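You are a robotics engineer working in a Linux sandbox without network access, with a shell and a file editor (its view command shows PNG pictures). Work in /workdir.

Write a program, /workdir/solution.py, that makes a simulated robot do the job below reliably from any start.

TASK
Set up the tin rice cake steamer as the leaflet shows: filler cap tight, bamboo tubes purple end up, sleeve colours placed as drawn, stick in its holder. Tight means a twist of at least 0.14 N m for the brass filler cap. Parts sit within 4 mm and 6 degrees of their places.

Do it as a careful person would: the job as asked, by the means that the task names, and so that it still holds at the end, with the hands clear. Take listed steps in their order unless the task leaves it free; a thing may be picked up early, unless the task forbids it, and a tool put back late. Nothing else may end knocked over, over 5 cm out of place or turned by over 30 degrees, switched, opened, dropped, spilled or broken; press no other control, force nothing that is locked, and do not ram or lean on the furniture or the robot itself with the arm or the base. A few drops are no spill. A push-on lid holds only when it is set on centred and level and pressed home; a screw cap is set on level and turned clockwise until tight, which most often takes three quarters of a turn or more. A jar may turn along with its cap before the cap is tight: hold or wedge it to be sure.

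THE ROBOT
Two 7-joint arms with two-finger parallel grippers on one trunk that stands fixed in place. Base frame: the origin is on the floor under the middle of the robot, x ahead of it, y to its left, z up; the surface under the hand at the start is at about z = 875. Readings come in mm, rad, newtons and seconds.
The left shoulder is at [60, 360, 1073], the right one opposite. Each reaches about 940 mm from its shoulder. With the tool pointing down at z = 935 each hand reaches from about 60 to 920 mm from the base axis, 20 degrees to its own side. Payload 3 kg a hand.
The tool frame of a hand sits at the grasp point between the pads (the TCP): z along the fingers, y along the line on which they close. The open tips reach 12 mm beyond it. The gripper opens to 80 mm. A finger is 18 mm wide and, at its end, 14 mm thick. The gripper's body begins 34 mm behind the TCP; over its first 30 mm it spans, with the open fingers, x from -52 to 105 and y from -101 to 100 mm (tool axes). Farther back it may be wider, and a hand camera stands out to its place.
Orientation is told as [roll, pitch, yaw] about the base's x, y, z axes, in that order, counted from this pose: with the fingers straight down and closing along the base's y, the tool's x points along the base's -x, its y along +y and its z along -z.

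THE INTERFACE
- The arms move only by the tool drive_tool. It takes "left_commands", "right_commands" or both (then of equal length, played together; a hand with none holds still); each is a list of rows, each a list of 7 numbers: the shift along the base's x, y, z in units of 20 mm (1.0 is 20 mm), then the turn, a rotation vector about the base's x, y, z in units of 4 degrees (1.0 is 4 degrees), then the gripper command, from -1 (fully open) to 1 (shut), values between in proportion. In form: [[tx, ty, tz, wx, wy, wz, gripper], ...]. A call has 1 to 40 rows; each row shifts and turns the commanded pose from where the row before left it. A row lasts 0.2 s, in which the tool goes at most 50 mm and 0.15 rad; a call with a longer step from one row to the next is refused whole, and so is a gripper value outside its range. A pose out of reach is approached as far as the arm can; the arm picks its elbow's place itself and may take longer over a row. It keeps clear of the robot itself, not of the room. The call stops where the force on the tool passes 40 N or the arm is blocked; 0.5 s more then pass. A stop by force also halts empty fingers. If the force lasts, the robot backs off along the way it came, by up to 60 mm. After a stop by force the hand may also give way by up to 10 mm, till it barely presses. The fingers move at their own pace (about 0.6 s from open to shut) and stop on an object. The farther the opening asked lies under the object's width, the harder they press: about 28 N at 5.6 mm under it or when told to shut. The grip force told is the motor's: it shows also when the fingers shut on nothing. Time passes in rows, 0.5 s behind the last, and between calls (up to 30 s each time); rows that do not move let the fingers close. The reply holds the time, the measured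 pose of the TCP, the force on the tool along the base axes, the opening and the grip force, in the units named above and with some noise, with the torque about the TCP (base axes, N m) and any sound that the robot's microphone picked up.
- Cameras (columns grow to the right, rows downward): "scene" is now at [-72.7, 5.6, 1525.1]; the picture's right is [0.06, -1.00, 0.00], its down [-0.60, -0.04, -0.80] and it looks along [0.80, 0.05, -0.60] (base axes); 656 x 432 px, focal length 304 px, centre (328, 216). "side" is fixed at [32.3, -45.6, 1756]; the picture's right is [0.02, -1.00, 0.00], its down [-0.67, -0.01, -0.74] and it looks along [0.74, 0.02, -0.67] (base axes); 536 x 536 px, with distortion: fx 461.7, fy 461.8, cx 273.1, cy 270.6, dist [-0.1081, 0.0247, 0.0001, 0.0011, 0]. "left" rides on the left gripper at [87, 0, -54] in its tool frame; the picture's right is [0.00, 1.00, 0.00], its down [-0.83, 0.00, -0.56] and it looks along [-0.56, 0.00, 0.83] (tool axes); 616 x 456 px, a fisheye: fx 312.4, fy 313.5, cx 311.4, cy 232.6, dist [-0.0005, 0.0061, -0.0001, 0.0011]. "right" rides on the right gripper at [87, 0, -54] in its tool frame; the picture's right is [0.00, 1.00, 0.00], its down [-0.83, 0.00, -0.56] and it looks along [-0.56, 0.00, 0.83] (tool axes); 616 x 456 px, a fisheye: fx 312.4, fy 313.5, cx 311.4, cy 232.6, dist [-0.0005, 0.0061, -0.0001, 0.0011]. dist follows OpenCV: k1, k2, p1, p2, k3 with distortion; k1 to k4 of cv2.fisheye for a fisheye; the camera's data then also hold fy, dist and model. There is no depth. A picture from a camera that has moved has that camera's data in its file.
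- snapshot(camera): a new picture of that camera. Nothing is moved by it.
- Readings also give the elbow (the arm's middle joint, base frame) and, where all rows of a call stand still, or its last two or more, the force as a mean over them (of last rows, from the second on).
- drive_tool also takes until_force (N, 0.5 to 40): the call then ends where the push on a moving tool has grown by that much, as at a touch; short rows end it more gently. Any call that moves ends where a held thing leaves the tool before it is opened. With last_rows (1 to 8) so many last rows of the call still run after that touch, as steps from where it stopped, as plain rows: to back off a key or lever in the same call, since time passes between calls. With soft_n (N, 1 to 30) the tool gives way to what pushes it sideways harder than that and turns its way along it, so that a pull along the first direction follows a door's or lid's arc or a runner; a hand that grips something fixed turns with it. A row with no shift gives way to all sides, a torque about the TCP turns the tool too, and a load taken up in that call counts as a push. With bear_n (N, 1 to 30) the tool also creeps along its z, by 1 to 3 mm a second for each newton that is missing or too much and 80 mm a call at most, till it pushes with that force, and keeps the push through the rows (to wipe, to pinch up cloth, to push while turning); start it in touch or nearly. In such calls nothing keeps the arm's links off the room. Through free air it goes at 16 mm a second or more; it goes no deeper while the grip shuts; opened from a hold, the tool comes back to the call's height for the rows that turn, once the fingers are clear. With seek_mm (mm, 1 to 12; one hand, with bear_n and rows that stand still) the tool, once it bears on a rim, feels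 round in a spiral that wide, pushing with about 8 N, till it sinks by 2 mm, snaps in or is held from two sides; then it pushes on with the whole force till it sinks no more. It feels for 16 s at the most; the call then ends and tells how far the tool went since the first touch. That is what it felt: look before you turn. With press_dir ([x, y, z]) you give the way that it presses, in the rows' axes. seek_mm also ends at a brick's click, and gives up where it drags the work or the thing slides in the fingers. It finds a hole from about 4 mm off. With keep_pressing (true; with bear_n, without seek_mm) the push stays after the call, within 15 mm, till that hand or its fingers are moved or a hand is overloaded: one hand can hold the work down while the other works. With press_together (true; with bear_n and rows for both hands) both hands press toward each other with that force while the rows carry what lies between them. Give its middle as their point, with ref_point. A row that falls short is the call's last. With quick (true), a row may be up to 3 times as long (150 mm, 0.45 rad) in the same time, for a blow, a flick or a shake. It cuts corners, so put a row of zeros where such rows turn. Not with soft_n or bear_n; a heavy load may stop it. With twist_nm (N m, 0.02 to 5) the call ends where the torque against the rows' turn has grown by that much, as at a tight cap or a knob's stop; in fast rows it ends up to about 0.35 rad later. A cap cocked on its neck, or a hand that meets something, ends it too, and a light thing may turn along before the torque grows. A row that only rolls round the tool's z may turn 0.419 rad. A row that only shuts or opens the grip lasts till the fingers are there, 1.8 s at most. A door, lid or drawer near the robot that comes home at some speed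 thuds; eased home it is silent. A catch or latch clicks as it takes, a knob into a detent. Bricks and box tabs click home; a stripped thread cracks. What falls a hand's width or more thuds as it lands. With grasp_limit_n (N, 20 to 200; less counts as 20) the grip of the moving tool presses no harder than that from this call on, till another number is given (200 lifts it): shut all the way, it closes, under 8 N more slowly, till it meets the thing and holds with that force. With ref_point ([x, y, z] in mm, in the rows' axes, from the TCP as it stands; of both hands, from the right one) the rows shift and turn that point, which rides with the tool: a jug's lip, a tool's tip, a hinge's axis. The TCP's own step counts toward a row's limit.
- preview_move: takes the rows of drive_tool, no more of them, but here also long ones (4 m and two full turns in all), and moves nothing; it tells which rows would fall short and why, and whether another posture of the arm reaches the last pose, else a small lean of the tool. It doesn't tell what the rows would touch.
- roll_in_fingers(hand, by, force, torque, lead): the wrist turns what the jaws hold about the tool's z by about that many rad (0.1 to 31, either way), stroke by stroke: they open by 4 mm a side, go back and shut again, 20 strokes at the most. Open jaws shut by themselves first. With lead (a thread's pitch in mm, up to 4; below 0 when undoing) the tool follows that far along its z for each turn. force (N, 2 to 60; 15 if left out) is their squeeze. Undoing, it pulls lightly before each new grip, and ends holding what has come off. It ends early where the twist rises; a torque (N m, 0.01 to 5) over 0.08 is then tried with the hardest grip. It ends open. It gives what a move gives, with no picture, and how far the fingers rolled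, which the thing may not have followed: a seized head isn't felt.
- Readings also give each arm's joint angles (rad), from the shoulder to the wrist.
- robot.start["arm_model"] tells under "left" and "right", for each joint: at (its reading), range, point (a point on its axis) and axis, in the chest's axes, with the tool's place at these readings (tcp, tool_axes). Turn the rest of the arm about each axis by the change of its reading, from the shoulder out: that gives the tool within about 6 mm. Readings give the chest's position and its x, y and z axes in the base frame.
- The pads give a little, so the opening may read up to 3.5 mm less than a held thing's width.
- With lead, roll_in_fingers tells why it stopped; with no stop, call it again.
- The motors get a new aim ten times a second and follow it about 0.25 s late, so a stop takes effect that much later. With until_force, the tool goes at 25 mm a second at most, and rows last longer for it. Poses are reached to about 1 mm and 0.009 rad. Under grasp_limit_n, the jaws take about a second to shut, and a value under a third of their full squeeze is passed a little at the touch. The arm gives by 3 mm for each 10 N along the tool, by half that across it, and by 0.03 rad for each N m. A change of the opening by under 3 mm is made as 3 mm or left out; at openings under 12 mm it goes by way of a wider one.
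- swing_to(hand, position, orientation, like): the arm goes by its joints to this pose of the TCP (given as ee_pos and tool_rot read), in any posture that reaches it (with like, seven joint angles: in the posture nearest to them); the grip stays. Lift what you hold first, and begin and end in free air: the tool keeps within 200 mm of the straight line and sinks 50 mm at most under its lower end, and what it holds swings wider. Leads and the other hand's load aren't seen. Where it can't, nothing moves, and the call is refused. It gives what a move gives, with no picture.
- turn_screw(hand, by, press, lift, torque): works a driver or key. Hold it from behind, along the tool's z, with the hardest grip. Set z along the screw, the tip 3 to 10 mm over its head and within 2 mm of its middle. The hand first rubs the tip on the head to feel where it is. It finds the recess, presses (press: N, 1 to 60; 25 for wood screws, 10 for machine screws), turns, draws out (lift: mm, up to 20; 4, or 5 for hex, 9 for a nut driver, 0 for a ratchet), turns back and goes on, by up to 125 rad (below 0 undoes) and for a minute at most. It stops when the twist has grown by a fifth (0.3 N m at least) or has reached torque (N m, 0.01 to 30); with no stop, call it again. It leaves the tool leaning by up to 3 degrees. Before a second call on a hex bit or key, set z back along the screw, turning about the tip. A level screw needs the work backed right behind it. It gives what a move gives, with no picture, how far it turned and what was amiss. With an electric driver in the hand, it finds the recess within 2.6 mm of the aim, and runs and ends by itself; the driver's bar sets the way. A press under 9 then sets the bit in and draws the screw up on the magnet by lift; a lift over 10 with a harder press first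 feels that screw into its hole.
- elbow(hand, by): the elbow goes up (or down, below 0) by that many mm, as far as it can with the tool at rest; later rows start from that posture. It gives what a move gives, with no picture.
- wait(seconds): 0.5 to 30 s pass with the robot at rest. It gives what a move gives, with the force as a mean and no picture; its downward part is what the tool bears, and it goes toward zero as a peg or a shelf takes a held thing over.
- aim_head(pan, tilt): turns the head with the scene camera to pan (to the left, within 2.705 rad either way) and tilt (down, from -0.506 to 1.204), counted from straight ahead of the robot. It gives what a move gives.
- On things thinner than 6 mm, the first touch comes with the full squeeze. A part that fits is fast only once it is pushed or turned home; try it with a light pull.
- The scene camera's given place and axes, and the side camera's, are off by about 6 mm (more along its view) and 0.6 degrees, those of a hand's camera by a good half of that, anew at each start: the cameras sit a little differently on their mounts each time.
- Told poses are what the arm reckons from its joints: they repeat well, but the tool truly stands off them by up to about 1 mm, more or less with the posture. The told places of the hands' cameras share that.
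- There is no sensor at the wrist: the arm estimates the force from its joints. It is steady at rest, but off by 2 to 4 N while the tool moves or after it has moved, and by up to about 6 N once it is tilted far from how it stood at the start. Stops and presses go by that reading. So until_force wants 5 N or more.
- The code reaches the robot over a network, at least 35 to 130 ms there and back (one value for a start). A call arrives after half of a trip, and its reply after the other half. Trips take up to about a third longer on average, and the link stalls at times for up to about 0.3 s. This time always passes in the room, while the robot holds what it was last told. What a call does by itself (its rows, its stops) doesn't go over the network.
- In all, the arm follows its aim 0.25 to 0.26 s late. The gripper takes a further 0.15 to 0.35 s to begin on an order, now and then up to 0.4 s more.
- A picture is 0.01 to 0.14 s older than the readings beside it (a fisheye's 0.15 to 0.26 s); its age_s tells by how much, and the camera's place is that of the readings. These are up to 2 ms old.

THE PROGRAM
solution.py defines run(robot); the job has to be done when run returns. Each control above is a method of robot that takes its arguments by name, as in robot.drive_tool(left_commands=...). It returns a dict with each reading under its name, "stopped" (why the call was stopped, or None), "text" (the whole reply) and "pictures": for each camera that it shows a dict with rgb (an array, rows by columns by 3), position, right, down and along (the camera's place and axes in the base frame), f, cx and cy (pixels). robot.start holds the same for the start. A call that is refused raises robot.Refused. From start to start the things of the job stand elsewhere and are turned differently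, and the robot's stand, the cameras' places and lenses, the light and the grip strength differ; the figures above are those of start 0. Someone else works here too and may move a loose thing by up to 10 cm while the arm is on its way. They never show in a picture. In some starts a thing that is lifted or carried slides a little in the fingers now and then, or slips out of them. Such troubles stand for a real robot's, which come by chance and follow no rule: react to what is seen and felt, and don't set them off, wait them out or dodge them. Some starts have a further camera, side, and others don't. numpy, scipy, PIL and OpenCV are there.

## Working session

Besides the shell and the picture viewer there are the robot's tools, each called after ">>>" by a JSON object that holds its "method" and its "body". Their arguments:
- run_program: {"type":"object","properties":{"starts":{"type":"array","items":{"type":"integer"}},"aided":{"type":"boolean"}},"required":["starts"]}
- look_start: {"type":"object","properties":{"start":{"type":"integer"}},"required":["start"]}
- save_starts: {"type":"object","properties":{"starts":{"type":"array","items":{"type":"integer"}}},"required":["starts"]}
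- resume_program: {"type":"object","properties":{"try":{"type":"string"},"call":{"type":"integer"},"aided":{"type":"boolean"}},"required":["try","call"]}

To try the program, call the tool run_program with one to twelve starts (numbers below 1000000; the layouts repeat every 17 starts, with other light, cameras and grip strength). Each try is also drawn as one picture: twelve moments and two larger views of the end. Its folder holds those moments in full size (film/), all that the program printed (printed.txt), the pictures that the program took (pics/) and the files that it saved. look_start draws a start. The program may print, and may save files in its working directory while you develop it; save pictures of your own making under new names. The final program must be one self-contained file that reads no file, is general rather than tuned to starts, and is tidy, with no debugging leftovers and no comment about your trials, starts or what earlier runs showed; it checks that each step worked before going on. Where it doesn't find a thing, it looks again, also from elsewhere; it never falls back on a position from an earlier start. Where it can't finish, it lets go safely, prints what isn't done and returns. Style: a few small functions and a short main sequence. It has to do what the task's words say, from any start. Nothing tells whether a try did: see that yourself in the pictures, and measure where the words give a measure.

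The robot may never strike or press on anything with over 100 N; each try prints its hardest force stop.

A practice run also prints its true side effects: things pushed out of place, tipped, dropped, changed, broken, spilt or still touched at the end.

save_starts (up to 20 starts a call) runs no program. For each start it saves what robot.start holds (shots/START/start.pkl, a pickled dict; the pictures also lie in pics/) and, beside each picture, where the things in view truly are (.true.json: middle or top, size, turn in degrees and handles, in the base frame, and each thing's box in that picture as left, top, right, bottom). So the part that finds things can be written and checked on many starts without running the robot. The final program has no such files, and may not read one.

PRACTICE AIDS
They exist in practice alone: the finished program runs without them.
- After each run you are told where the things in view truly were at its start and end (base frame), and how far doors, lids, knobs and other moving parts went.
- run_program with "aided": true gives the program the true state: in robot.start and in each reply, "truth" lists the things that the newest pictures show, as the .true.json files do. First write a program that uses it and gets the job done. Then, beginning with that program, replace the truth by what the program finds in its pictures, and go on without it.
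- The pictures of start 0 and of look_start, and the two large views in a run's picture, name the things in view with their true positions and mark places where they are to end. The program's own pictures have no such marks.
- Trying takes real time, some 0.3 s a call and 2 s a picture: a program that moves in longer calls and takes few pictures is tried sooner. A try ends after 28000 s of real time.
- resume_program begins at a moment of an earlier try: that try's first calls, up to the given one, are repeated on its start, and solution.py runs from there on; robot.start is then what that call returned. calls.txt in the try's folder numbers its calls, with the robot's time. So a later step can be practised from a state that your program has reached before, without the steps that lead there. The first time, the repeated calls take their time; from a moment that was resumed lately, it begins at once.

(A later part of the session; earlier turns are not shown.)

```bash
cd /workdir; python3 -c "
import json,pickle,glob
for i in range(17):
    s=pickle.load(open(f'shots/{i}/start.pkl','rb'))
    T={}
    allt=[]
    for c in ['scene','side','left','right']:
        for t in json.load(open(f'shots/{i}/pics/000_{c}.true.json'))['things']:
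            k=(t['name'],tuple(t['centre']))
            if k not in T: T[k]=t
    print('---',i,s['left_ee_pos'],s['right_ee_pos'],s['chest position'],s.get('head pan, tilt'),list(s['pictures']), [k for k in s if 'head' in k])
    for k,t in sorted(T.items()):
        if 'ice' in t['name']: continue
        print('   ',t['name'][:18],t['centre'],t['size'],t['yaw'],t['tilt'], {k:v for k,v in t.items() if k not in ('name','centre','size','yaw','tilt','foot_top_z','box')} or '')
" > tmp/truth.txt; cat tmp/truth.txt | cut -c1-130
```

```text
--- 0 [621.2, 223.7, 1233.7] [587.3, -364.4, 1208.0] [0.0, 0.0, 1073.1] [0.061, 0.648] ['scene', 'right', 'left', 'side'] ['head p
    bamboo tube [803.0, -155.0, 956.0] [30.0, 30.0, 150.0] -88.0 0 
    bamboo tube [805.0, -211.0, 956.0] [30.0, 30.0, 150.0] -88.0 0 
    bamboo tube [807.0, -267.0, 956.0] [30.0, 30.0, 150.0] -88.0 0 
    brass filler cap [708.0, -312.0, 897.0] [32.0, 32.0, 32.0] -88.0 0 
    cloth grip sleeve [699.0, -130.0, 916.0] [41.0, 41.0, 70.0] -88.0 0 
    cloth grip sleeve [701.0, -194.0, 916.0] [41.0, 41.0, 70.0] -88.0 0 
    cloth grip sleeve [703.0, -258.0, 916.0] [41.0, 41.0, 70.0] -88.0 0 
    push stick [807.0, -313.0, 969.0] [16.0, 16.0, 175.0] -88.0 1 
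    steamer parts tray [747.0, -124.0, 892.0] [440.0, 200.0, 34.0] -88.0 0 
    tin nozzle lid [743.0, -6.0, 898.0] [166.0, 166.0, 34.0] -53.0 0 
    tin steamer boiler [735.0, 253.0, 935.0] [224.0, 162.0, 120.0] -95.0 0 
--- 1 [643.2, 161.2, 1198.5] [545.0, -327.3, 1252.8] [0.1, 0.0, 1073.1] [-0.002, 0.628] ['scene', 'right', 'left', 'side'] ['head 
    bamboo tube [801.0, -156.0, 956.0] [30.0, 30.0, 150.0] -89.0 0 
    bamboo tube [802.0, -212.0, 956.0] [30.0, 30.0, 150.0] -89.0 0 
    bamboo tube [803.0, -268.0, 956.0] [30.0, 30.0, 150.0] -89.0 0 
    brass filler cap [704.0, -312.0, 897.0] [32.0, 32.0, 32.0] -89.0 0 
    cloth grip sleeve [697.0, -131.0, 916.0] [41.0, 41.0, 70.0] -89.0 0 
    cloth grip sleeve [698.0, -195.0, 916.0] [41.0, 41.0, 70.0] -89.0 0 
    cloth grip sleeve [700.0, -259.0, 916.0] [41.0, 41.0, 70.0] -89.0 0 
    push stick [802.0, -314.0, 969.0] [16.0, 16.0, 175.0] -89.0 1 
    tin nozzle lid [742.0, -6.0, 898.0] [166.0, 166.0, 34.0] -54.0 0 
    tin steamer boiler [737.0, 242.0, 935.0] [224.0, 162.0, 120.0] -86.0 0 
--- 2 [593.2, 171.4, 1210.6] [569.8, -270.0, 1263.9] [-0.0, 0.1, 1073.2] None ['scene', 'right', 'left', 'side'] []
    bamboo tube [748.0, -157.0, 956.0] [30.0, 30.0, 150.0] -88.0 0 
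    bamboo tube [750.0, -213.0, 956.0] [30.0, 30.0, 150.0] -88.0 0 
    bamboo tube [752.0, -269.0, 956.0] [30.0, 30.0, 150.0] -88.0 0 
    brass filler cap [653.0, -314.0, 897.0] [32.0, 32.0, 32.0] -88.0 0 
    cloth grip sleeve [644.0, -132.0, 916.0] [41.0, 41.0, 70.0] -88.0 0 
    cloth grip sleeve [647.0, -196.0, 916.0] [41.0, 41.0, 70.0] -88.0 0 
    cloth grip sleeve [649.0, -260.0, 916.0] [41.0, 41.0, 70.0] -88.0 0 
    push stick [752.0, -315.0, 969.0] [16.0, 16.0, 175.0] -88.0 1 
    steamer parts tray [692.0, -125.0, 892.0] [440.0, 200.0, 34.0] -88.0 0 
    tin nozzle lid [688.0, -7.0, 898.0] [166.0, 166.0, 34.0] -53.0 0 
    tin steamer boiler [662.0, 239.0, 935.0] [224.0, 162.0, 120.0] -90.0 0 
--- 3 [579.1, 140.3, 1240.1] [580.9, -302.1, 1186.8] [-0.0, -0.1, 1073.0] [-0.035, 0.627] ['scene', 'right', 'left', 'side'] ['hea
    bamboo tube [795.0, -325.0, 956.0] [30.0, 30.0, 150.0] -90.0 0 
    bamboo tube [795.0, -269.0, 956.0] [30.0, 30.0, 150.0] -90.0 0 
    bamboo tube [795.0, -213.0, 956.0] [30.0, 30.0, 150.0] -90.0 0 
    brass filler cap [695.0, -367.0, 897.0] [32.0, 32.0, 32.0] -90.0 0 
    cloth grip sleeve [692.0, -313.0, 916.0] [41.0, 41.0, 70.0] -90.0 0 
    cloth grip sleeve [692.0, -249.0, 916.0] [41.0, 41.0, 70.0] -90.0 0 
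    cloth grip sleeve [692.0, -185.0, 916.0] [41.0, 41.0, 70.0] -90.0 0 
    drinking glass [910.0, -235.0, 918.0] [74.0, 70.0, 85.0] 180.0 0 
    push stick [793.0, -372.0, 969.0] [16.0, 16.0, 175.0] -90.0 1 
    steamer parts tray [740.0, -180.0, 892.0] [440.0, 200.0, 34.0] -90.0 0 
    tin nozzle lid [740.0, -62.0, 898.0] [166.0, 166.0, 34.0] -55.0 0 
    tin steamer boiler [738.0, 192.0, 935.0] [224.0, 162.0, 120.0] -85.0 0 
--- 4 [463.2, 143.6, 1254.5] [449.9, -346.4, 1237.7] [-0.1, -0.0, 1073.0] None ['scene', 'right', 'left', 'side'] []
    bamboo tube [730.0, -329.0, 956.0] [30.0, 30.0, 150.0] -93.0 0 
    bamboo tube [733.0, -273.0, 956.0] [30.0, 30.0, 150.0] -93.0 0 
    bamboo tube [736.0, -217.0, 956.0] [30.0, 30.0, 150.0] -93.0 0 
    brass filler cap [628.0, -366.0, 897.0] [32.0, 32.0, 32.0] -93.0 0 
    cloth grip sleeve [628.0, -312.0, 916.0] [41.0, 41.0, 70.0] -93.0 0 
    cloth grip sleeve [631.0, -248.0, 916.0] [41.0, 41.0, 70.0] -93.0 0 
    cloth grip sleeve [634.0, -184.0, 916.0] [41.0, 41.0, 70.0] -93.0 0 
    push stick [726.0, -375.0, 969.0] [16.0, 16.0, 175.0] -93.0 1 
    tin nozzle lid [688.0, -63.0, 898.0] [166.0, 166.0, 34.0] -58.0 0 
    tin steamer boiler [670.0, 188.0, 935.0] [224.0, 162.0, 120.0] -84.0 0 
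--- 5 [609.0, 209.7, 1176.0] [542.9, -259.6, 1178.0] [0.1, 0.1, 1073.1] None ['scene', 'right', 'left', 'side'] []
    bamboo tube [732.0, -271.0, 956.0] [30.0, 30.0, 150.0] -94.0 0 
    bamboo tube [737.0, -215.0, 956.0] [30.0, 30.0, 150.0] -94.0 0 
    bamboo tube [741.0, -159.0, 956.0] [30.0, 30.0, 150.0] -94.0 0 
    brass filler cap [629.0, -305.0, 897.0] [32.0, 32.0, 32.0] -94.0 0 
    cloth grip sleeve [630.0, -251.0, 916.0] [41.0, 41.0, 70.0] -94.0 0 
    cloth grip sleeve [635.0, -187.0, 916.0] [41.0, 41.0, 70.0] -94.0 0 
    cloth grip sleeve [640.0, -123.0, 916.0] [41.0, 41.0, 70.0] -94.0 0 
    melamine bowl [885.0, 325.0, 903.0] [132.0, 129.0, 56.0] 180.0 0 
    push stick [727.0, -317.0, 969.0] [16.0, 16.0, 175.0] -94.0 1 
    steamer parts tray [689.0, -122.0, 892.0] [440.0, 200.0, 34.0] -94.0 0 
    tin nozzle lid [698.0, -4.0, 898.0] [166.0, 166.0, 34.0] -59.0 0 
    tin steamer boiler [696.0, 241.0, 935.0] [224.0, 162.0, 120.0] -87.0 0 
--- 6 [500.2, 134.7, 1192.9] [471.8, -208.4, 1243.7] [0.2, -0.0, 1072.8] None ['scene', 'right', 'left', 'side'] []
    bamboo tube [735.0, -271.0, 956.0] [30.0, 30.0, 150.0] -94.0 0 
    bamboo tube [739.0, -215.0, 956.0] [30.0, 30.0, 150.0] -94.0 0 
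    bamboo tube [743.0, -159.0, 956.0] [30.0, 30.0, 150.0] -94.0 0 
    brass filler cap [632.0, -306.0, 897.0] [32.0, 32.0, 32.0] -94.0 0 
    cloth grip sleeve [633.0, -252.0, 916.0] [41.0, 41.0, 70.0] -94.0 0 
    cloth grip sleeve [637.0, -188.0, 916.0] [41.0, 41.0, 70.0] -94.0 0 
    cloth grip sleeve [642.0, -124.0, 916.0] [41.0, 41.0, 70.0] -94.0 0 
    push stick [730.0, -317.0, 969.0] [16.0, 16.0, 175.0] -94.0 1 
    steamer parts tray [690.0, -122.0, 892.0] [440.0, 200.0, 34.0] -94.0 0 
    tin nozzle lid [698.0, -5.0, 898.0] [166.0, 166.0, 34.0] -59.0 0 
    tin steamer boiler [657.0, 251.0, 935.0] [224.0, 162.0, 120.0] -91.0 0 
--- 7 [504.8, 191.8, 1188.9] [497.8, -311.1, 1251.8] [0.0, -0.2, 1073.1] None ['scene', 'right', 'left', 'side'] []
    bamboo tube [730.0, -273.0, 956.0] [30.0, 30.0, 150.0] -92.0 0 
    bamboo tube [732.0, -217.0, 956.0] [30.0, 30.0, 150.0] -92.0 0 
    bamboo tube [733.0, -161.0, 956.0] [30.0, 30.0, 150.0] -92.0 0 
    brass filler cap [629.0, -312.0, 897.0] [32.0, 32.0, 32.0] -92.0 0 
    cloth grip sleeve [627.0, -258.0, 916.0] [41.0, 41.0, 70.0] -92.0 0 
    cloth grip sleeve [629.0, -194.0, 916.0] [41.0, 41.0, 70.0] -92.0 0 
    cloth grip sleeve [631.0, -130.0, 916.0] [41.0, 41.0, 70.0] -92.0 0 
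    push stick [727.0, -319.0, 969.0] [16.0, 16.0, 175.0] -92.0 1 
    steamer parts tray [679.0, -126.0, 892.0] [440.0, 200.0, 34.0] -92.0 0 
    tin nozzle lid [683.0, -9.0, 898.0] [166.0, 166.0, 34.0] -57.0 0 
    tin steamer boiler [686.0, 253.0, 935.0] [224.0, 162.0, 120.0] -96.0 0 
--- 8 [553.7, 196.8, 1199.4] [490.1, -236.6, 1256.5] [0.1, 0.1, 1073.0] None ['scene', 'right', 'left', 'side'] []
    bamboo tube [738.0, -111.0, 956.0] [30.0, 30.0, 150.0] -89.0 0 
    bamboo tube [739.0, -167.0, 956.0] [30.0, 30.0, 150.0] -89.0 0 
    bamboo tube [740.0, -223.0, 956.0] [30.0, 30.0, 150.0] -89.0 0 
    brass filler cap [641.0, -267.0, 897.0] [32.0, 32.0, 32.0] -89.0 0 
    cloth grip sleeve [634.0, -85.0, 916.0] [41.0, 41.0, 70.0] -89.0 0 
    cloth grip sleeve [636.0, -149.0, 916.0] [41.0, 41.0, 70.0] -89.0 0 
    cloth grip sleeve [637.0, -213.0, 916.0] [41.0, 41.0, 70.0] -89.0 0 
    push stick [740.0, -269.0, 969.0] [16.0, 16.0, 175.0] -89.0 1 
    steamer parts tray [682.0, -79.0, 892.0] [440.0, 200.0, 34.0] -89.0 0 
    tin nozzle lid [679.0, 39.0, 898.0] [166.0, 166.0, 34.0] -54.0 0 
    tin steamer boiler [688.0, 307.0, 935.0] [224.0, 162.0, 120.0] -89.0 0 
--- 9 [617.9, 144.7, 1254.2] [523.6, -331.1, 1175.0] [-0.1, -0.1, 1073.0] None ['scene', 'right', 'left', 'side'] []
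    bamboo tube [728.0, -326.0, 956.0] [30.0, 30.0, 150.0] -91.0 0 
    bamboo tube [729.0, -270.0, 956.0] [30.0, 30.0, 150.0] -91.0 0 
    bamboo tube [730.0, -214.0, 956.0] [30.0, 30.0, 150.0] -91.0 0 
    brass filler cap [627.0, -366.0, 897.0] [32.0, 32.0, 32.0] -91.0 0 
    cloth grip sleeve [625.0, -312.0, 916.0] [41.0, 41.0, 70.0] -91.0 0 
    cloth grip sleeve [627.0, -248.0, 916.0] [41.0, 41.0, 70.0] -91.0 0 
    cloth grip sleeve [628.0, -184.0, 916.0] [41.0, 41.0, 70.0] -91.0 0 
    drinking glass [860.0, -235.0, 918.0] [74.0, 70.0, 85.0] -180.0 0 
    push stick [726.0, -373.0, 969.0] [16.0, 16.0, 175.0] -91.0 1 
    steamer parts tray [676.0, -180.0, 892.0] [440.0, 200.0, 34.0] -91.0 0 
    tin nozzle lid [678.0, -62.0, 898.0] [166.0, 166.0, 34.0] -56.0 0 
    tin steamer boiler [669.0, 194.0, 935.0] [224.0, 162.0, 120.0] -94.0 0 
--- 10 [544.0, 77.2, 1265.6] [431.2, -286.5, 1165.8] [-0.0, -0.0, 1073.0] None ['scene', 'right', 'left', 'side'] []
    bamboo tube [733.0, -318.0, 956.0] [30.0, 30.0, 150.0] -92.0 0 
    bamboo tube [735.0, -262.0, 956.0] [30.0, 30.0, 150.0] -92.0 0 
    bamboo tube [736.0, -206.0, 956.0] [30.0, 30.0, 150.0] -92.0 0 
    brass filler cap [632.0, -357.0, 897.0] [32.0, 32.0, 32.0] -92.0 0 
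    cloth grip sleeve [630.0, -303.0, 916.0] [41.0, 41.0, 70.0] -92.0 0 
    cloth grip sleeve [632.0, -239.0, 916.0] [41.0, 41.0, 70.0] -92.0 0 
    cloth grip sleeve [634.0, -175.0, 916.0] [41.0, 41.0, 70.0] -92.0 0 
    push stick [729.0, -364.0, 969.0] [16.0, 16.0, 175.0] -92.0 1 
    steamer parts tray [682.0, -171.0, 892.0] [440.0, 200.0, 34.0] -92.0 0 
    tin nozzle lid [686.0, -53.0, 898.0] [166.0, 166.0, 34.0] -57.0 0 
    tin steamer boiler [682.0, 203.0, 935.0] [224.0, 162.0, 120.0] -95.0 0 
--- 11 [478.2, 81.9, 1255.7] [445.7, -324.9, 1218.6] [-0.1, 0.2, 1073.1] None ['scene', 'right', 'left', 'side'] []
    bamboo tube [745.0, -325.0, 956.0] [30.0, 30.0, 150.0] -90.0 0 
    bamboo tube [745.0, -269.0, 956.0] [30.0, 30.0, 150.0] -90.0 0 
    bamboo tube [745.0, -213.0, 956.0] [30.0, 30.0, 150.0] -90.0 0 
    brass filler cap [645.0, -367.0, 897.0] [32.0, 32.0, 32.0] -90.0 0 
    cloth grip sleeve [642.0, -313.0, 916.0] [41.0, 41.0, 70.0] -90.0 0 
    cloth grip sleeve [642.0, -249.0, 916.0] [41.0, 41.0, 70.0] -90.0 0 
    cloth grip sleeve [642.0, -185.0, 916.0] [41.0, 41.0, 70.0] -90.0 0 
    push stick [743.0, -371.0, 969.0] [16.0, 16.0, 175.0] -90.0 1 
    steamer parts tray [690.0, -180.0, 892.0] [440.0, 200.0, 34.0] -90.0 0 
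    tin nozzle lid [690.0, -62.0, 898.0] [166.0, 166.0, 34.0] -55.0 0 
    tin steamer boiler [679.0, 196.0, 935.0] [224.0, 162.0, 120.0] -96.0 0 
--- 12 [589.6, 193.4, 1202.2] [515.0, -299.0, 1247.1] [0.1, -0.2, 1073.1] [-0.019, 0.674] ['scene', 'right', 'left', 'side'] ['hea
    bamboo tube [745.0, -275.0, 956.0] [30.0, 30.0, 150.0] -90.0 0 
    bamboo tube [745.0, -219.0, 956.0] [30.0, 30.0, 150.0] -90.0 0 
    bamboo tube [745.0, -163.0, 956.0] [30.0, 30.0, 150.0] -90.0 0 
    brass filler cap [645.0, -317.0, 897.0] [32.0, 32.0, 32.0] -90.0 0 
    cloth grip sleeve [642.0, -263.0, 916.0] [41.0, 41.0, 70.0] -90.0 0 
    cloth grip sleeve [642.0, -199.0, 916.0] [41.0, 41.0, 70.0] -90.0 0 
    cloth grip sleeve [642.0, -135.0, 916.0] [41.0, 41.0, 70.0] -90.0 0 
    melamine bowl [885.0, 325.0, 903.0] [132.0, 129.0, 56.0] -180.0 0 
    push stick [743.0, -321.0, 969.0] [16.0, 16.0, 175.0] -90.0 1 
    steamer parts tray [690.0, -130.0, 892.0] [440.0, 200.0, 34.0] -90.0 0 
    tin nozzle lid [690.0, -12.0, 898.0] [166.0, 166.0, 34.0] -55.0 0 
    tin steamer boiler [665.0, 245.0, 935.0] [224.0, 162.0, 120.0] -90.0 0 
--- 13 [477.6, 85.6, 1218.5] [567.3, -389.0, 1234.8] [-0.1, 0.1, 1073.0] [-0.028, 0.67] ['scene', 'right', 'left', 'side'] ['head 
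    bamboo tube [744.0, -212.0, 956.0] [30.0, 30.0, 150.0] -87.0 0 
    bamboo tube [747.0, -268.0, 956.0] [30.0, 30.0, 150.0] -87.0 0 
    bamboo tube [750.0, -324.0, 956.0] [30.0, 30.0, 150.0] -87.0 0 
    brass filler cap [652.0, -372.0, 897.0] [32.0, 32.0, 32.0] -87.0 0 
    cloth grip sleeve [639.0, -190.0, 916.0] [41.0, 41.0, 70.0] -87.0 0 
    cloth grip sleeve [643.0, -254.0, 916.0] [41.0, 41.0, 70.0] -87.0 0 
    cloth grip sleeve [646.0, -318.0, 916.0] [41.0, 41.0, 70.0] -87.0 0 
    push stick [751.0, -371.0, 969.0] [16.0, 16.0, 175.0] -87.0 1 
    steamer parts tray [687.0, -182.0, 892.0] [440.0, 200.0, 34.0] -87.0 0 
    tin nozzle lid [681.0, -65.0, 898.0] [166.0, 166.0, 34.0] -52.0 0 
    tin steamer boiler [659.0, 211.0, 935.0] [224.0, 162.0, 120.0] -91.0 0 
--- 14 [477.0, 91.3, 1262.4] [458.8, -379.5, 1173.2] [0.1, 0.0, 1073.0] None ['scene', 'right', 'left', 'side'] []
    bamboo tube [777.0, -372.0, 956.0] [30.0, 30.0, 150.0] -92.0 0 
    bamboo tube [779.0, -316.0, 956.0] [30.0, 30.0, 150.0] -92.0 0 
    bamboo tube [781.0, -260.0, 956.0] [30.0, 30.0, 150.0] -92.0 0 
    brass filler cap [676.0, -410.0, 897.0] [32.0, 32.0, 32.0] -92.0 0 
    cloth grip sleeve [675.0, -356.0, 916.0] [41.0, 41.0, 70.0] -92.0 0 
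    cloth grip sleeve [677.0, -292.0, 916.0] [41.0, 41.0, 70.0] -92.0 0 
    cloth grip sleeve [679.0, -229.0, 916.0] [41.0, 41.0, 70.0] -92.0 0 
    push stick [773.0, -418.0, 969.0] [16.0, 16.0, 175.0] -92.0 1 
    steamer parts tray [727.0, -225.0, 892.0] [440.0, 200.0, 34.0] -92.0 0 
    tin nozzle lid [732.0, -107.0, 898.0] [166.0, 166.0, 34.0] -57.0 0 
    tin steamer boiler [761.0, 153.0, 935.0] [224.0, 162.0, 120.0] -89.0 0 
--- 15 [500.2, 154.8, 1227.5] [477.9, -348.0, 1166.7] [-0.1, -0.0, 1072.9] None ['scene', 'right', 'left', 'side'] []
    bamboo tube [754.0, -206.0, 956.0] [30.0, 30.0, 150.0] -89.0 0 
    bamboo tube [756.0, -262.0, 956.0] [30.0, 30.0, 150.0] -89.0 0 
    bamboo tube [757.0, -318.0, 956.0] [30.0, 30.0, 150.0] -89.0 0 
    brass filler cap [658.0, -362.0, 897.0] [32.0, 32.0, 32.0] -89.0 0 
    cloth grip sleeve [651.0, -180.0, 916.0] [41.0, 41.0, 70.0] -89.0 0 
    cloth grip sleeve [652.0, -244.0, 916.0] [41.0, 41.0, 70.0] -89.0 0 
    cloth grip sleeve [654.0, -308.0, 916.0] [41.0, 41.0, 70.0] -89.0 0 
    push stick [756.0, -364.0, 969.0] [16.0, 16.0, 175.0] -89.0 1 
    steamer parts tray [698.0, -174.0, 892.0] [440.0, 200.0, 34.0] -89.0 0 
    tin nozzle lid [695.0, -56.0, 898.0] [166.0, 166.0, 34.0] -54.0 0 
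    tin steamer boiler [667.0, 195.0, 935.0] [224.0, 162.0, 120.0] -94.0 0 
--- 16 [520.4, 188.9, 1191.6] [595.8, -281.8, 1187.0] [0.0, -0.1, 1072.9] None ['scene', 'right', 'left', 'side'] []
    bamboo tube [745.0, -275.0, 956.0] [30.0, 30.0, 150.0] -90.0 0 
    bamboo tube [745.0, -219.0, 956.0] [30.0, 30.0, 150.0] -90.0 0 
    bamboo tube [745.0, -163.0, 956.0] [30.0, 30.0, 150.0] -90.0 0 
    brass filler cap [645.0, -317.0, 897.0] [32.0, 32.0, 32.0] -90.0 0 
    calamansi [849.0, -458.0, 889.0] [31.0, 31.0, 28.0] -101.0 11 
    calamansi [851.0, -499.0, 888.0] [31.0, 31.0, 28.0] 180.0 7 
    cloth grip sleeve [642.0, -263.0, 916.0] [41.0, 41.0, 70.0] -90.0 0 
    cloth grip sleeve [642.0, -199.0, 916.0] [41.0, 41.0, 70.0] -90.0 0 
    cloth grip sleeve [642.0, -135.0, 916.0] [41.0, 41.0, 70.0] -90.0 0 
    drinking glass [860.0, -185.0, 918.0] [74.0, 70.0, 85.0] 180.0 0 
    push stick [743.0, -322.0, 969.0] [16.0, 16.0, 175.0] -90.0 1 
    steamer parts tray [690.0, -130.0, 892.0] [440.0, 200.0, 34.0] -90.0 0 
    tin nozzle lid [690.0, -12.0, 898.0] [166.0, 166.0, 34.0] -55.0 0 
    tin steamer boiler [703.0, 235.0, 935.0] [224.0, 162.0, 120.0] -87.0 0 
```

```bash
cd /workdir; python3 -c "
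import cv2,numpy as np
ims=[cv2.imread(f'shots/{i}/pics/000_scene.png')[60:330,20:620] for i in range(17)]
for i,im in enumerate(ims): cv2.putText(im,str(i),(5,20),0,0.7,(0,0,255),2)
ims.append(np.zeros_like(ims[0]))
cv2.imwrite('tmp/a.png',np.vstack([np.hstack(ims[r*3:r*3+3]) for r in range(3)]))
cv2.imwrite('tmp/b.png',np.vstack([np.hstack(ims[r*3:r*3+3]) for r in range(3,6)]))
"
```

```text
(no output)
```

View /workdir/tmp/a.png

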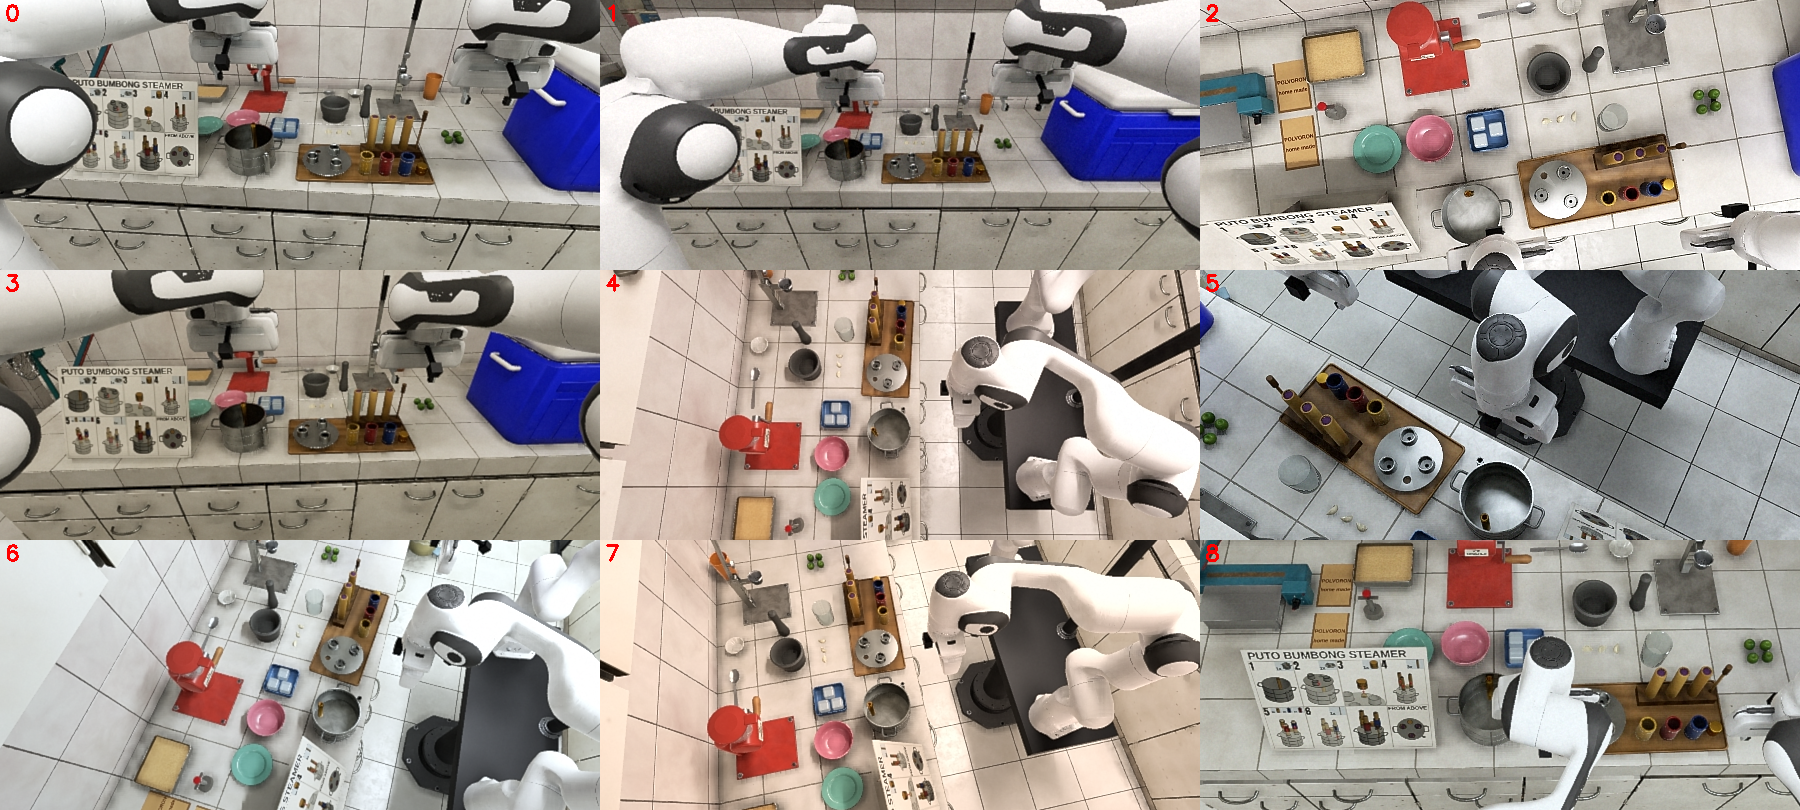

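View /workdir/tmp/b.png

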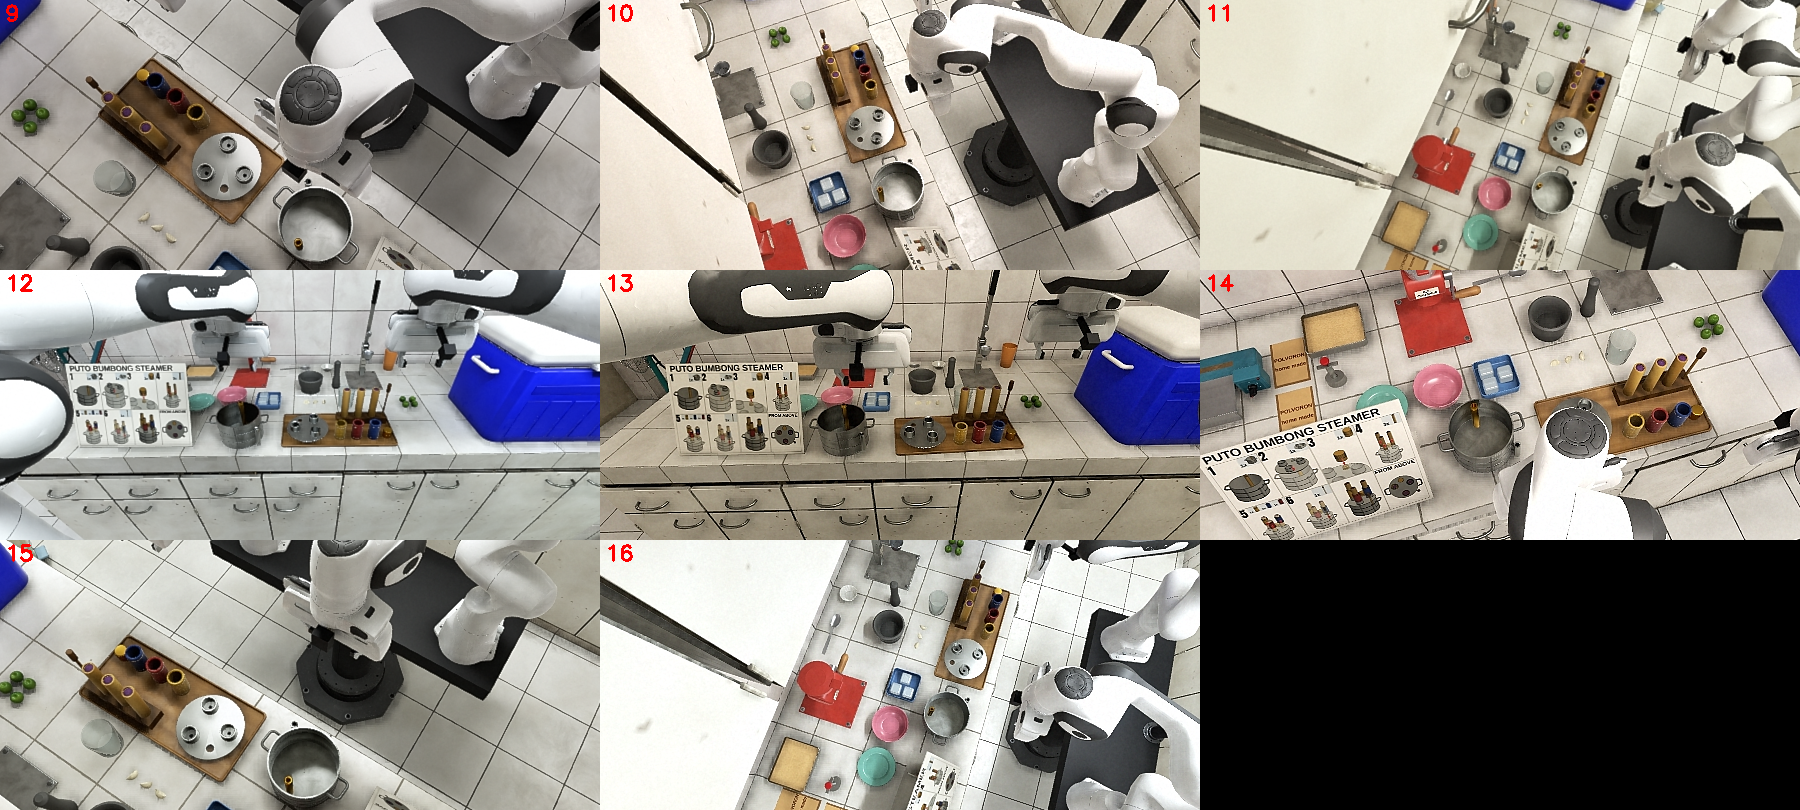

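>>> {"method": "look_start", "body": {"start": 2}}

```text
clock: 0.0
left_ee_pos: [593.2, 171.4, 1210.6]
left_tool_rot: [0.0, 0.0, 0.0]
left_ft_force: [0.0, 0.0, 0.0]
left_wrist_torque: [0.0, 0.0, 0.0]
left_width: 79.9
left_grasp_force: 0.1
left_joint angles: [0.253, 0.01, 0.087, 1.696, -0.002, 1.435, 0.34]
left_elbow: [141.1, 332.1, 1388.0]
right_ee_pos: [569.8, -270.0, 1263.9]
right_tool_rot: [-0.002, -0.002, -0.004]
right_ft_force: [0.0, 0.0, 0.0]
right_wrist_torque: [0.0, 0.0, 0.0]
right_width: 79.9
right_grasp_force: 0.0
right_joint angles: [0.091, -0.122, 0.079, 1.714, 0.009, 1.548, 0.171]
right_elbow: [103.0, -350.0, 1396.9]
chest position: [-0.0, 0.1, 1073.2]
chest axes: [[1.0, 0.0, 0.0], [0.0, 1.0, 0.0], [0.0, 0.0, 1.0]]
pictures: runs/002_start2/pics/000_scene.png, runs/002_start2/pics/000_right.png, runs/002_start2/pics/000_left.png, runs/002_start2/pics/000_side.png
```

View /workdir/runs/002_start2/pics/000_left.png

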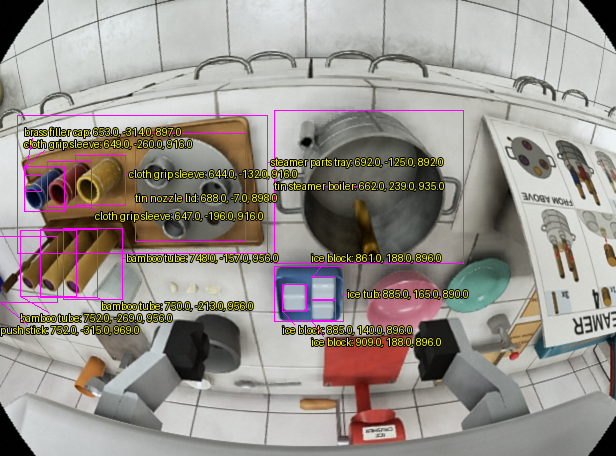

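```bash
cd /workdir; ls -R runs | head; python3 -c "
import pickle
for i in range(17):
    s=pickle.load(open(f'shots/{i}/start.pkl','rb'))
    for c in ['left','right']:
        p=s['pictures'][c]
        print(i,c,p['f'],p['fy'],p['cx'],p['cy'],p['dist'],p['model'],p['rgb'].shape, (p['position']-s[c+'_ee_pos']).round(1), p['along'], p['age_s'])
    p=s['pictures']['scene'];print('     scene',p['position'],p['along'],p['f'],p.get('model'))
    p=s['pictures']['side'];print('     side',p['position'],p['along'],p['f'],p.get('model'))
"
```

```text
runs:
002_start2

runs/002_start2:
pics

runs/002_start2/pics:
000_left.json
000_left.png
000_right.json
0 left 312.4 313.5 311.4 232.6 [-0.0005  0.0061 -0.0001  0.0011] fisheye (456, 616, 3) [-86.8  -0.6  52.9] [ 5.634e-01 -6.000e-04 -8.262e-01] 0.234
0 right 312.4 313.5 311.4 232.6 [-0.0005  0.0061 -0.0001  0.0011] fisheye (456, 616, 3) [-85.6   0.7  53.8] [ 0.5624 -0.0011 -0.8268] 0.181
     scene [ -72.7    5.6 1525.1] [ 0.7957  0.0493 -0.6036] 303.8 None
     side [  32.3  -45.6 1756. ] [ 0.7428  0.0155 -0.6694] 461.7 radial
1 left 312.4 313.5 311.4 232.6 [-0.0005  0.0061 -0.0001  0.0011] fisheye (456, 616, 3) [-86.9   0.6  52.8] [ 5.635e-01  1.000e-04 -8.261e-01] 0.254
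1 right 312.4 313.5 311.4 232.6 [-0.0005  0.0061 -0.0001  0.0011] fisheye (456, 616, 3) [-87.   -0.8  54. ] [ 5.629e-01 -2.000e-04 -8.265e-01] 0.195
     scene [-6.9800e+01 -2.0000e-01  1.5254e+03] [ 0.8088 -0.0021 -0.5881] 245.6 None
     side [ 781.  -901.4 1952.3] [ 0.0845  0.7074 -0.7017] 616.7 radial
2 left 312.4 313.5 311.4 232.6 [-0.0005  0.0061 -0.0001  0.0011] fisheye (456, 616, 3) [-86.5  -0.6  53.1] [ 0.5633 -0.001  -0.8262] 0.188
2 right 312.4 313.5 311.4 232.6 [-0.0005  0.0061 -0.0001  0.0011] fisheye (456, 616, 3) [-86.1   1.   53.7] [ 0.564  -0.0032 -0.8258] 0.182
     scene [ 717.6  131.6 2104.2] [ 0.0601 -0.0098 -0.9981] 424.0 None
     side [1116.8 1172.8 1229.6] [-0.3401 -0.9045 -0.2572] 630.1 radial
3 left 312.4 313.5 311.4 232.6 [-0.0005  0.0061 -0.0001  0.0011] fisheye (456, 616, 3) [-86.3  -0.7  52.9] [ 5.624e-01 -5.000e-04 -8.268e-01] 0.209
3 right 312.4 313.5 311.4 232.6 [-0.0005  0.0061 -0.0001  0.0011] fisheye (456, 616, 3) [-85.8   0.6  54. ] [ 0.5623 -0.0011 -0.8269] 0.241
     scene [ -71.7   -3.2 1527. ] [ 0.8094 -0.0288 -0.5866] 280.4 None
     side [ 649.6  776.7 1892.2] [ 0.1672 -0.5331 -0.8293] 423.7 radial
4 left 312.4 313.5 311.4 232.6 [-0.0005  0.0061 -0.0001  0.0011] fisheye (456, 616, 3) [-86.5  -0.8  52.9] [ 5.606e-01  6.000e-04 -8.281e-01] 0.228
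4 right 312.4 313.5 311.4 232.6 [-0.0005  0.0061 -0.0001  0.0011] fisheye (456, 616, 3) [-85.8   0.7  54. ] [ 5.604e-01  7.000e-04 -8.282e-01] 0.217
     scene [ 597.7  392.3 2076.3] [ 9.000e-04 -1.945e-01 -9.809e-01] 304.0 None
     side [ 223.3  947.3 1613.2] [ 0.3766 -0.6804 -0.6286] 452.8 radial
5 left 312.4 313.5 311.4 232.6 [-0.0005  0.0061 -0.0001  0.0011] fisheye (456, 616, 3) [-86.1  -0.2  53.2] [ 5.626e-01 -8.000e-04 -8.268e-01] 0.206
5 right 312.4 313.5 311.4 232.6 [-0.0005  0.0061 -0.0001  0.0011] fisheye (456, 616, 3) [-86.9   1.2  53.9] [ 0.5622 -0.0013 -0.827 ] 0.202
     scene [ 937.1  400.3 2019.4] [-0.3443 -0.1928 -0.9188] 499.9 None
     side [  95.8  916.  1556.9] [ 0.5166 -0.6139 -0.5969] 473.1 radial
6 left 312.4 313.5 311.4 232.6 [-0.0005  0.0061 -0.0001  0.0011] fisheye (456, 616, 3) [-86.1   0.3  53. ] [ 5.605e-01  8.000e-04 -8.282e-01] 0.241
6 right 312.4 313.5 311.4 232.6 [-0.0005  0.0061 -0.0001  0.0011] fisheye (456, 616, 3) [-87.4   0.1  53.8] [ 5.615e-01  2.000e-04 -8.275e-01] 0.248
     scene [ 638.   618.5 2015. ] [ 0.1035 -0.351  -0.9306] 331.0 None
     side [1075.5 1122.3 1408.6] [-0.2988 -0.8363 -0.4597] 510.3 radial
7 left 312.4 313.5 311.4 232.6 [-0.0005  0.0061 -0.0001  0.0011] fisheye (456, 616, 3) [-87.1   0.2  53.1] [ 5.617e-01  2.000e-04 -8.274e-01] 0.181
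7 right 312.4 313.5 311.4 232.6 [-0.0005  0.0061 -0.0001  0.0011] fisheye (456, 616, 3) [-86.6  -0.7  53.6] [ 0.5625 -0.0022 -0.8268] 0.176
     scene [ 687.7  596.2 2010.4] [-0.0677 -0.3304 -0.9414] 325.9 None
     side [  40.2 1387.  1439.6] [ 0.4219 -0.8421 -0.3359] 646.9 radial
8 left 312.4 313.5 311.4 232.6 [-0.0005  0.0061 -0.0001  0.0011] fisheye (456, 616, 3) [-86.1   0.3  52.8] [ 0.5636  0.0011 -0.826 ] 0.227
8 right 312.4 313.5 311.4 232.6 [-0.0005  0.0061 -0.0001  0.0011] fisheye (456, 616, 3) [-87.5   0.1  53.6] [ 0.5631  0.0014 -0.8264] 0.175
     scene [  86.4  271.4 2334.6] [ 0.4033 -0.0043 -0.9151] 593.5 None
     side [-133.6 1281.2 1579.8] [ 0.5619 -0.7093 -0.4255] 646.9 radial
9 left 312.4 313.5 311.4 232.6 [-0.0005  0.0061 -0.0001  0.0011] fisheye (456, 616, 3) [-86.3   0.6  53. ] [ 0.5612  0.0013 -0.8277] 0.187
9 right 312.4 313.5 311.4 232.6 [-0.0005  0.0061 -0.0001  0.0011] fisheye (456, 616, 3) [-87.6   0.1  53.9] [ 0.5619  0.0021 -0.8272] 0.164
     scene [ 788.2  279.5 2058.1] [-0.208  -0.1552 -0.9657] 508.3 None
     side [  90.4  817.3 1621.6] [ 0.5664 -0.552  -0.6119] 511.2 radial
10 left 312.4 313.5 311.4 232.6 [-0.0005  0.0061 -0.0001  0.0011] fisheye (456, 616, 3) [-86.4  -0.7  53.1] [ 0.5615  0.0016 -0.8276] 0.177
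10 right 312.4 313.5 311.4 232.6 [-0.0005  0.0061 -0.0001  0.0011] fisheye (456, 616, 3) [-86.1   0.3  53.7] [ 0.5622  0.0009 -0.827 ] 0.221
     scene [ 805.1  634.5 2342.4] [-0.1344 -0.3363 -0.9321] 471.3 None
     side [-312.4 -878.6 2151. ] [ 0.5233  0.5189 -0.6759] 646.9 radial
11 left 312.4 313.5 311.4 232.6 [-0.0005  0.0061 -0.0001  0.0011] fisheye (456, 616, 3) [-87.    0.6  52.9] [ 5.608e-01  4.000e-04 -8.280e-01] 0.196
11 right 312.4 313.5 311.4 232.6 [-0.0005  0.0061 -0.0001  0.0011] fisheye (456, 616, 3) [-86.9  -1.   54. ] [ 0.5606  0.0009 -0.8281] 0.202
     scene [ 797.5  346.3 2074.1] [ 0.0731 -0.1941 -0.9783] 291.0 None
     side [1219.9 1337.5 1545.8] [-0.3137 -0.8507 -0.4217] 646.9 radial
12 left 312.4 313.5 311.4 232.6 [-0.0005  0.0061 -0.0001  0.0011] fisheye (456, 616, 3) [-86.4  -0.6  53. ] [ 0.5612 -0.001  -0.8277] 0.194
12 right 312.4 313.5 311.4 232.6 [-0.0005  0.0061 -0.0001  0.0011] fisheye (456, 616, 3) [-85.8   0.6  53.8] [ 0.5615 -0.0009 -0.8275] 0.197
     scene [ -73.5   -1.7 1522.7] [ 0.7814 -0.0152 -0.6238] 246.0 None
     side [-2.4600e+01  6.0000e-01  1.7336e+03] [ 0.7541  0.0011 -0.6567] 475.8 radial
13 left 312.4 313.5 311.4 232.6 [-0.0005  0.0061 -0.0001  0.0011] fisheye (456, 616, 3) [-86.6   0.5  53.1] [ 0.5631 -0.     -0.8264] 0.2
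13 right 312.4 313.5 311.4 232.6 [-0.0005  0.0061 -0.0001  0.0011] fisheye (456, 616, 3) [-87.1  -0.5  53.8] [ 5.630e-01 -4.000e-04 -8.265e-01] 0.185
     scene [ -73.3   -2.5 1523.1] [ 0.7837 -0.0213 -0.6207] 271.2 None
     side [ 779.7 -938.1 1929.4] [ 0.0313  0.714  -0.6994] 606.0 radial
14 left 312.4 313.5 311.4 232.6 [-0.0005  0.0061 -0.0001  0.0011] fisheye (456, 616, 3) [-87.1   0.2  52.8] [ 5.632e-01 -3.000e-04 -8.264e-01] 0.244
14 right 312.4 313.5 311.4 232.6 [-0.0005  0.0061 -0.0001  0.0011] fisheye (456, 616, 3) [-86.7  -0.8  53.9] [ 0.5625 -0.0023 -0.8269] 0.217
     scene [ 300.7  226.2 2026.3] [ 0.396  -0.1166 -0.9108] 472.9 None
     side [  43.6  735.5 1609.4] [ 0.605  -0.5124 -0.6094] 415.1 radial
15 left 312.4 313.5 311.4 232.6 [-0.0005  0.0061 -0.0001  0.0011] fisheye (456, 616, 3) [-87.    0.5  52.9] [ 0.5611  0.001  -0.8277] 0.198
15 right 312.4 313.5 311.4 232.6 [-0.0005  0.0061 -0.0001  0.0011] fisheye (456, 616, 3) [-86.7  -1.2  54. ] [ 0.5614  0.0017 -0.8275] 0.238
     scene [ 907.7  355.6 2033. ] [-0.3219 -0.2042 -0.9245] 498.2 None
     side [ 234.4 1080.4 1299.1] [ 0.4159 -0.8411 -0.3457] 585.1 radial
16 left 312.4 313.5 311.4 232.6 [-0.0005  0.0061 -0.0001  0.0011] fisheye (456, 616, 3) [-86.    0.4  53.1] [ 5.635e-01  1.000e-04 -8.261e-01] 0.171
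16 right 312.4 313.5 311.4 232.6 [-0.0005  0.0061 -0.0001  0.0011] fisheye (456, 616, 3) [-87.6   0.3  54.2] [ 5.624e-01 -2.000e-04 -8.268e-01] 0.227
     scene [ 790.2  431.2 2076. ] [ 0.0637 -0.1969 -0.9784] 317.2 None
     side [1153.4 1113.6 1328.9] [-0.3765 -0.8465 -0.3763] 573.0 radial
```

```bash
cd /workdir; mkdir -p dev; cat > dev/geo.py <<'EOF'
import numpy as np, cv2, json, pickle
def load(path):
    p=json.load(open(path.replace('.png','.json')))
    for k in ('position','right','down','along','dist'):
        if k in p: p[k]=np.array(p[k],float)
    p['rgb']=cv2.imread(path)[:,:,::-1].copy()
    return p
def axes(p):
    M=np.array([p['right'],p['down'],p['along']],float)
    u,_,vt=np.linalg.svd(M); return u@vt
def project(p,P):
    P=np.asarray(P,float); Q=(P-p['position'])@axes(p).T
    x,y,z=Q[...,0],Q[...,1],Q[...,2]
    fy=p.get('fy',p['f'])
    if p.get('model')=='fisheye':
        r=np.hypot(x,y)+1e-12; t=np.arctan2(r,z); k=p['dist']; t2=t*t
        d=t*(1+t2*(k[0]+t2*(k[1]+t2*(k[2]+t2*k[3]))))/r
        return np.stack([p['cx']+p['f']*x*d,p['cy']+fy*y*d],-1)
    a,b=x/z,y/z
    if p.get('model')=='radial':
        k1,k2,p1,p2,k3=p['dist']; r2=a*a+b*b; s=1+r2*(k1+r2*(k2+r2*k3))
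        a,b=a*s+2*p1*a*b+p2*(r2+2*a*a), b*s+p1*(r2+2*b*b)+2*p2*a*b
    return np.stack([p['cx']+p['f']*a,p['cy']+fy*b],-1)
def ray(p,uv):
    uv=np.asarray(uv,float); fy=p.get('fy',p['f'])
    a=(uv[...,0]-p['cx'])/p['f']; b=(uv[...,1]-p['cy'])/fy
    if p.get('model')=='fisheye':
        d=np.hypot(a,b)+1e-12; t=d.copy(); k=p['dist']
        for _ in range(8):
            t2=t*t; t=d/(1+t2*(k[0]+t2*(k[1]+t2*(k[2]+t2*k[3]))))
        v=np.stack([a/d*np.sin(t),b/d*np.sin(t),np.cos(t)],-1)
    else:
        if p.get('model')=='radial':
            k1,k2,p1,p2,k3=p['dist']; a0,b0=a,b
            for _ in range(10):
                r2=a*a+b*b; s=1+r2*(k1+r2*(k2+r2*k3)); a,b=(a0-2*p1*a*b-p2*(r2+2*a*a))/s,(b0-p1*(r2+2*b*b)-2*p2*a*b)/s
        v=np.stack([a,b,np.ones_like(a)],-1); v/=np.linalg.norm(v,axis=-1,keepdims=True)
    return v@axes(p)
def onz(p,uv,z):
    d=ray(p,uv); return p['position']+d*((z-p['position'][2])/d[...,2])[...,None]
def tri(obs):
    A=np.zeros((3,3)); b=np.zeros(3); L=[]
    for p,uv in obs:
        d=ray(p,uv); M=np.eye(3)-np.outer(d,d); A+=M; b+=M@p['position']; L.append((M,p['position']))
    X=np.linalg.solve(A,b); return X,[round(float(np.linalg.norm(M@(X-c))),2) for M,c in L]
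def ortho(p,c,z,half,s=4):
    """top view, x up, y left"""
    n=int(2*half*s); g=(np.arange(n)-(n-1)/2)/s
    P=np.stack(np.broadcast_arrays(c[0]-g[:,None],c[1]-g[None,:],z),-1)
    uv=project(p,P).astype(np.float32)
    return cv2.remap(p['rgb'],uv[...,0],uv[...,1],cv2.INTER_CUBIC)
def save(name,rgb): cv2.imwrite(name,np.ascontiguousarray(rgb[:,:,::-1]))
EOF
python3 -c "
import sys; sys.path.insert(0,'dev')
from geo import *
s=load('shots/0/pics/000_scene.png'); l=load('shots/0/pics/000_left.png')
def L(u,v): return (615-u/2.5,455-v/2.5)
def S(u,v): return (70+u/4,110+v/4)
print(tri([(s,S(592,508)),(l,L(432,810))]))
print(tri([(s,S(592,128)),(l,L(303,243))]))
print(tri([(s,S(518,425)),(l,L(312,712))]))
print(onz(s,S(100,484),875), onz(s,S(592,508),875))
"

```

```text
(array([639.30207586, 403.30233777, 884.22876189]), [0.59, 0.59])
(array([ 753.55357059,  383.00000821, 1158.77913921]), [1.38, 1.38])
(array([670.72396393, 460.68334717, 940.68103292]), [0.67, 0.67])
[653.84039729 827.52657099 875.        ] [649.42292994 408.34651561 875.        ]
```

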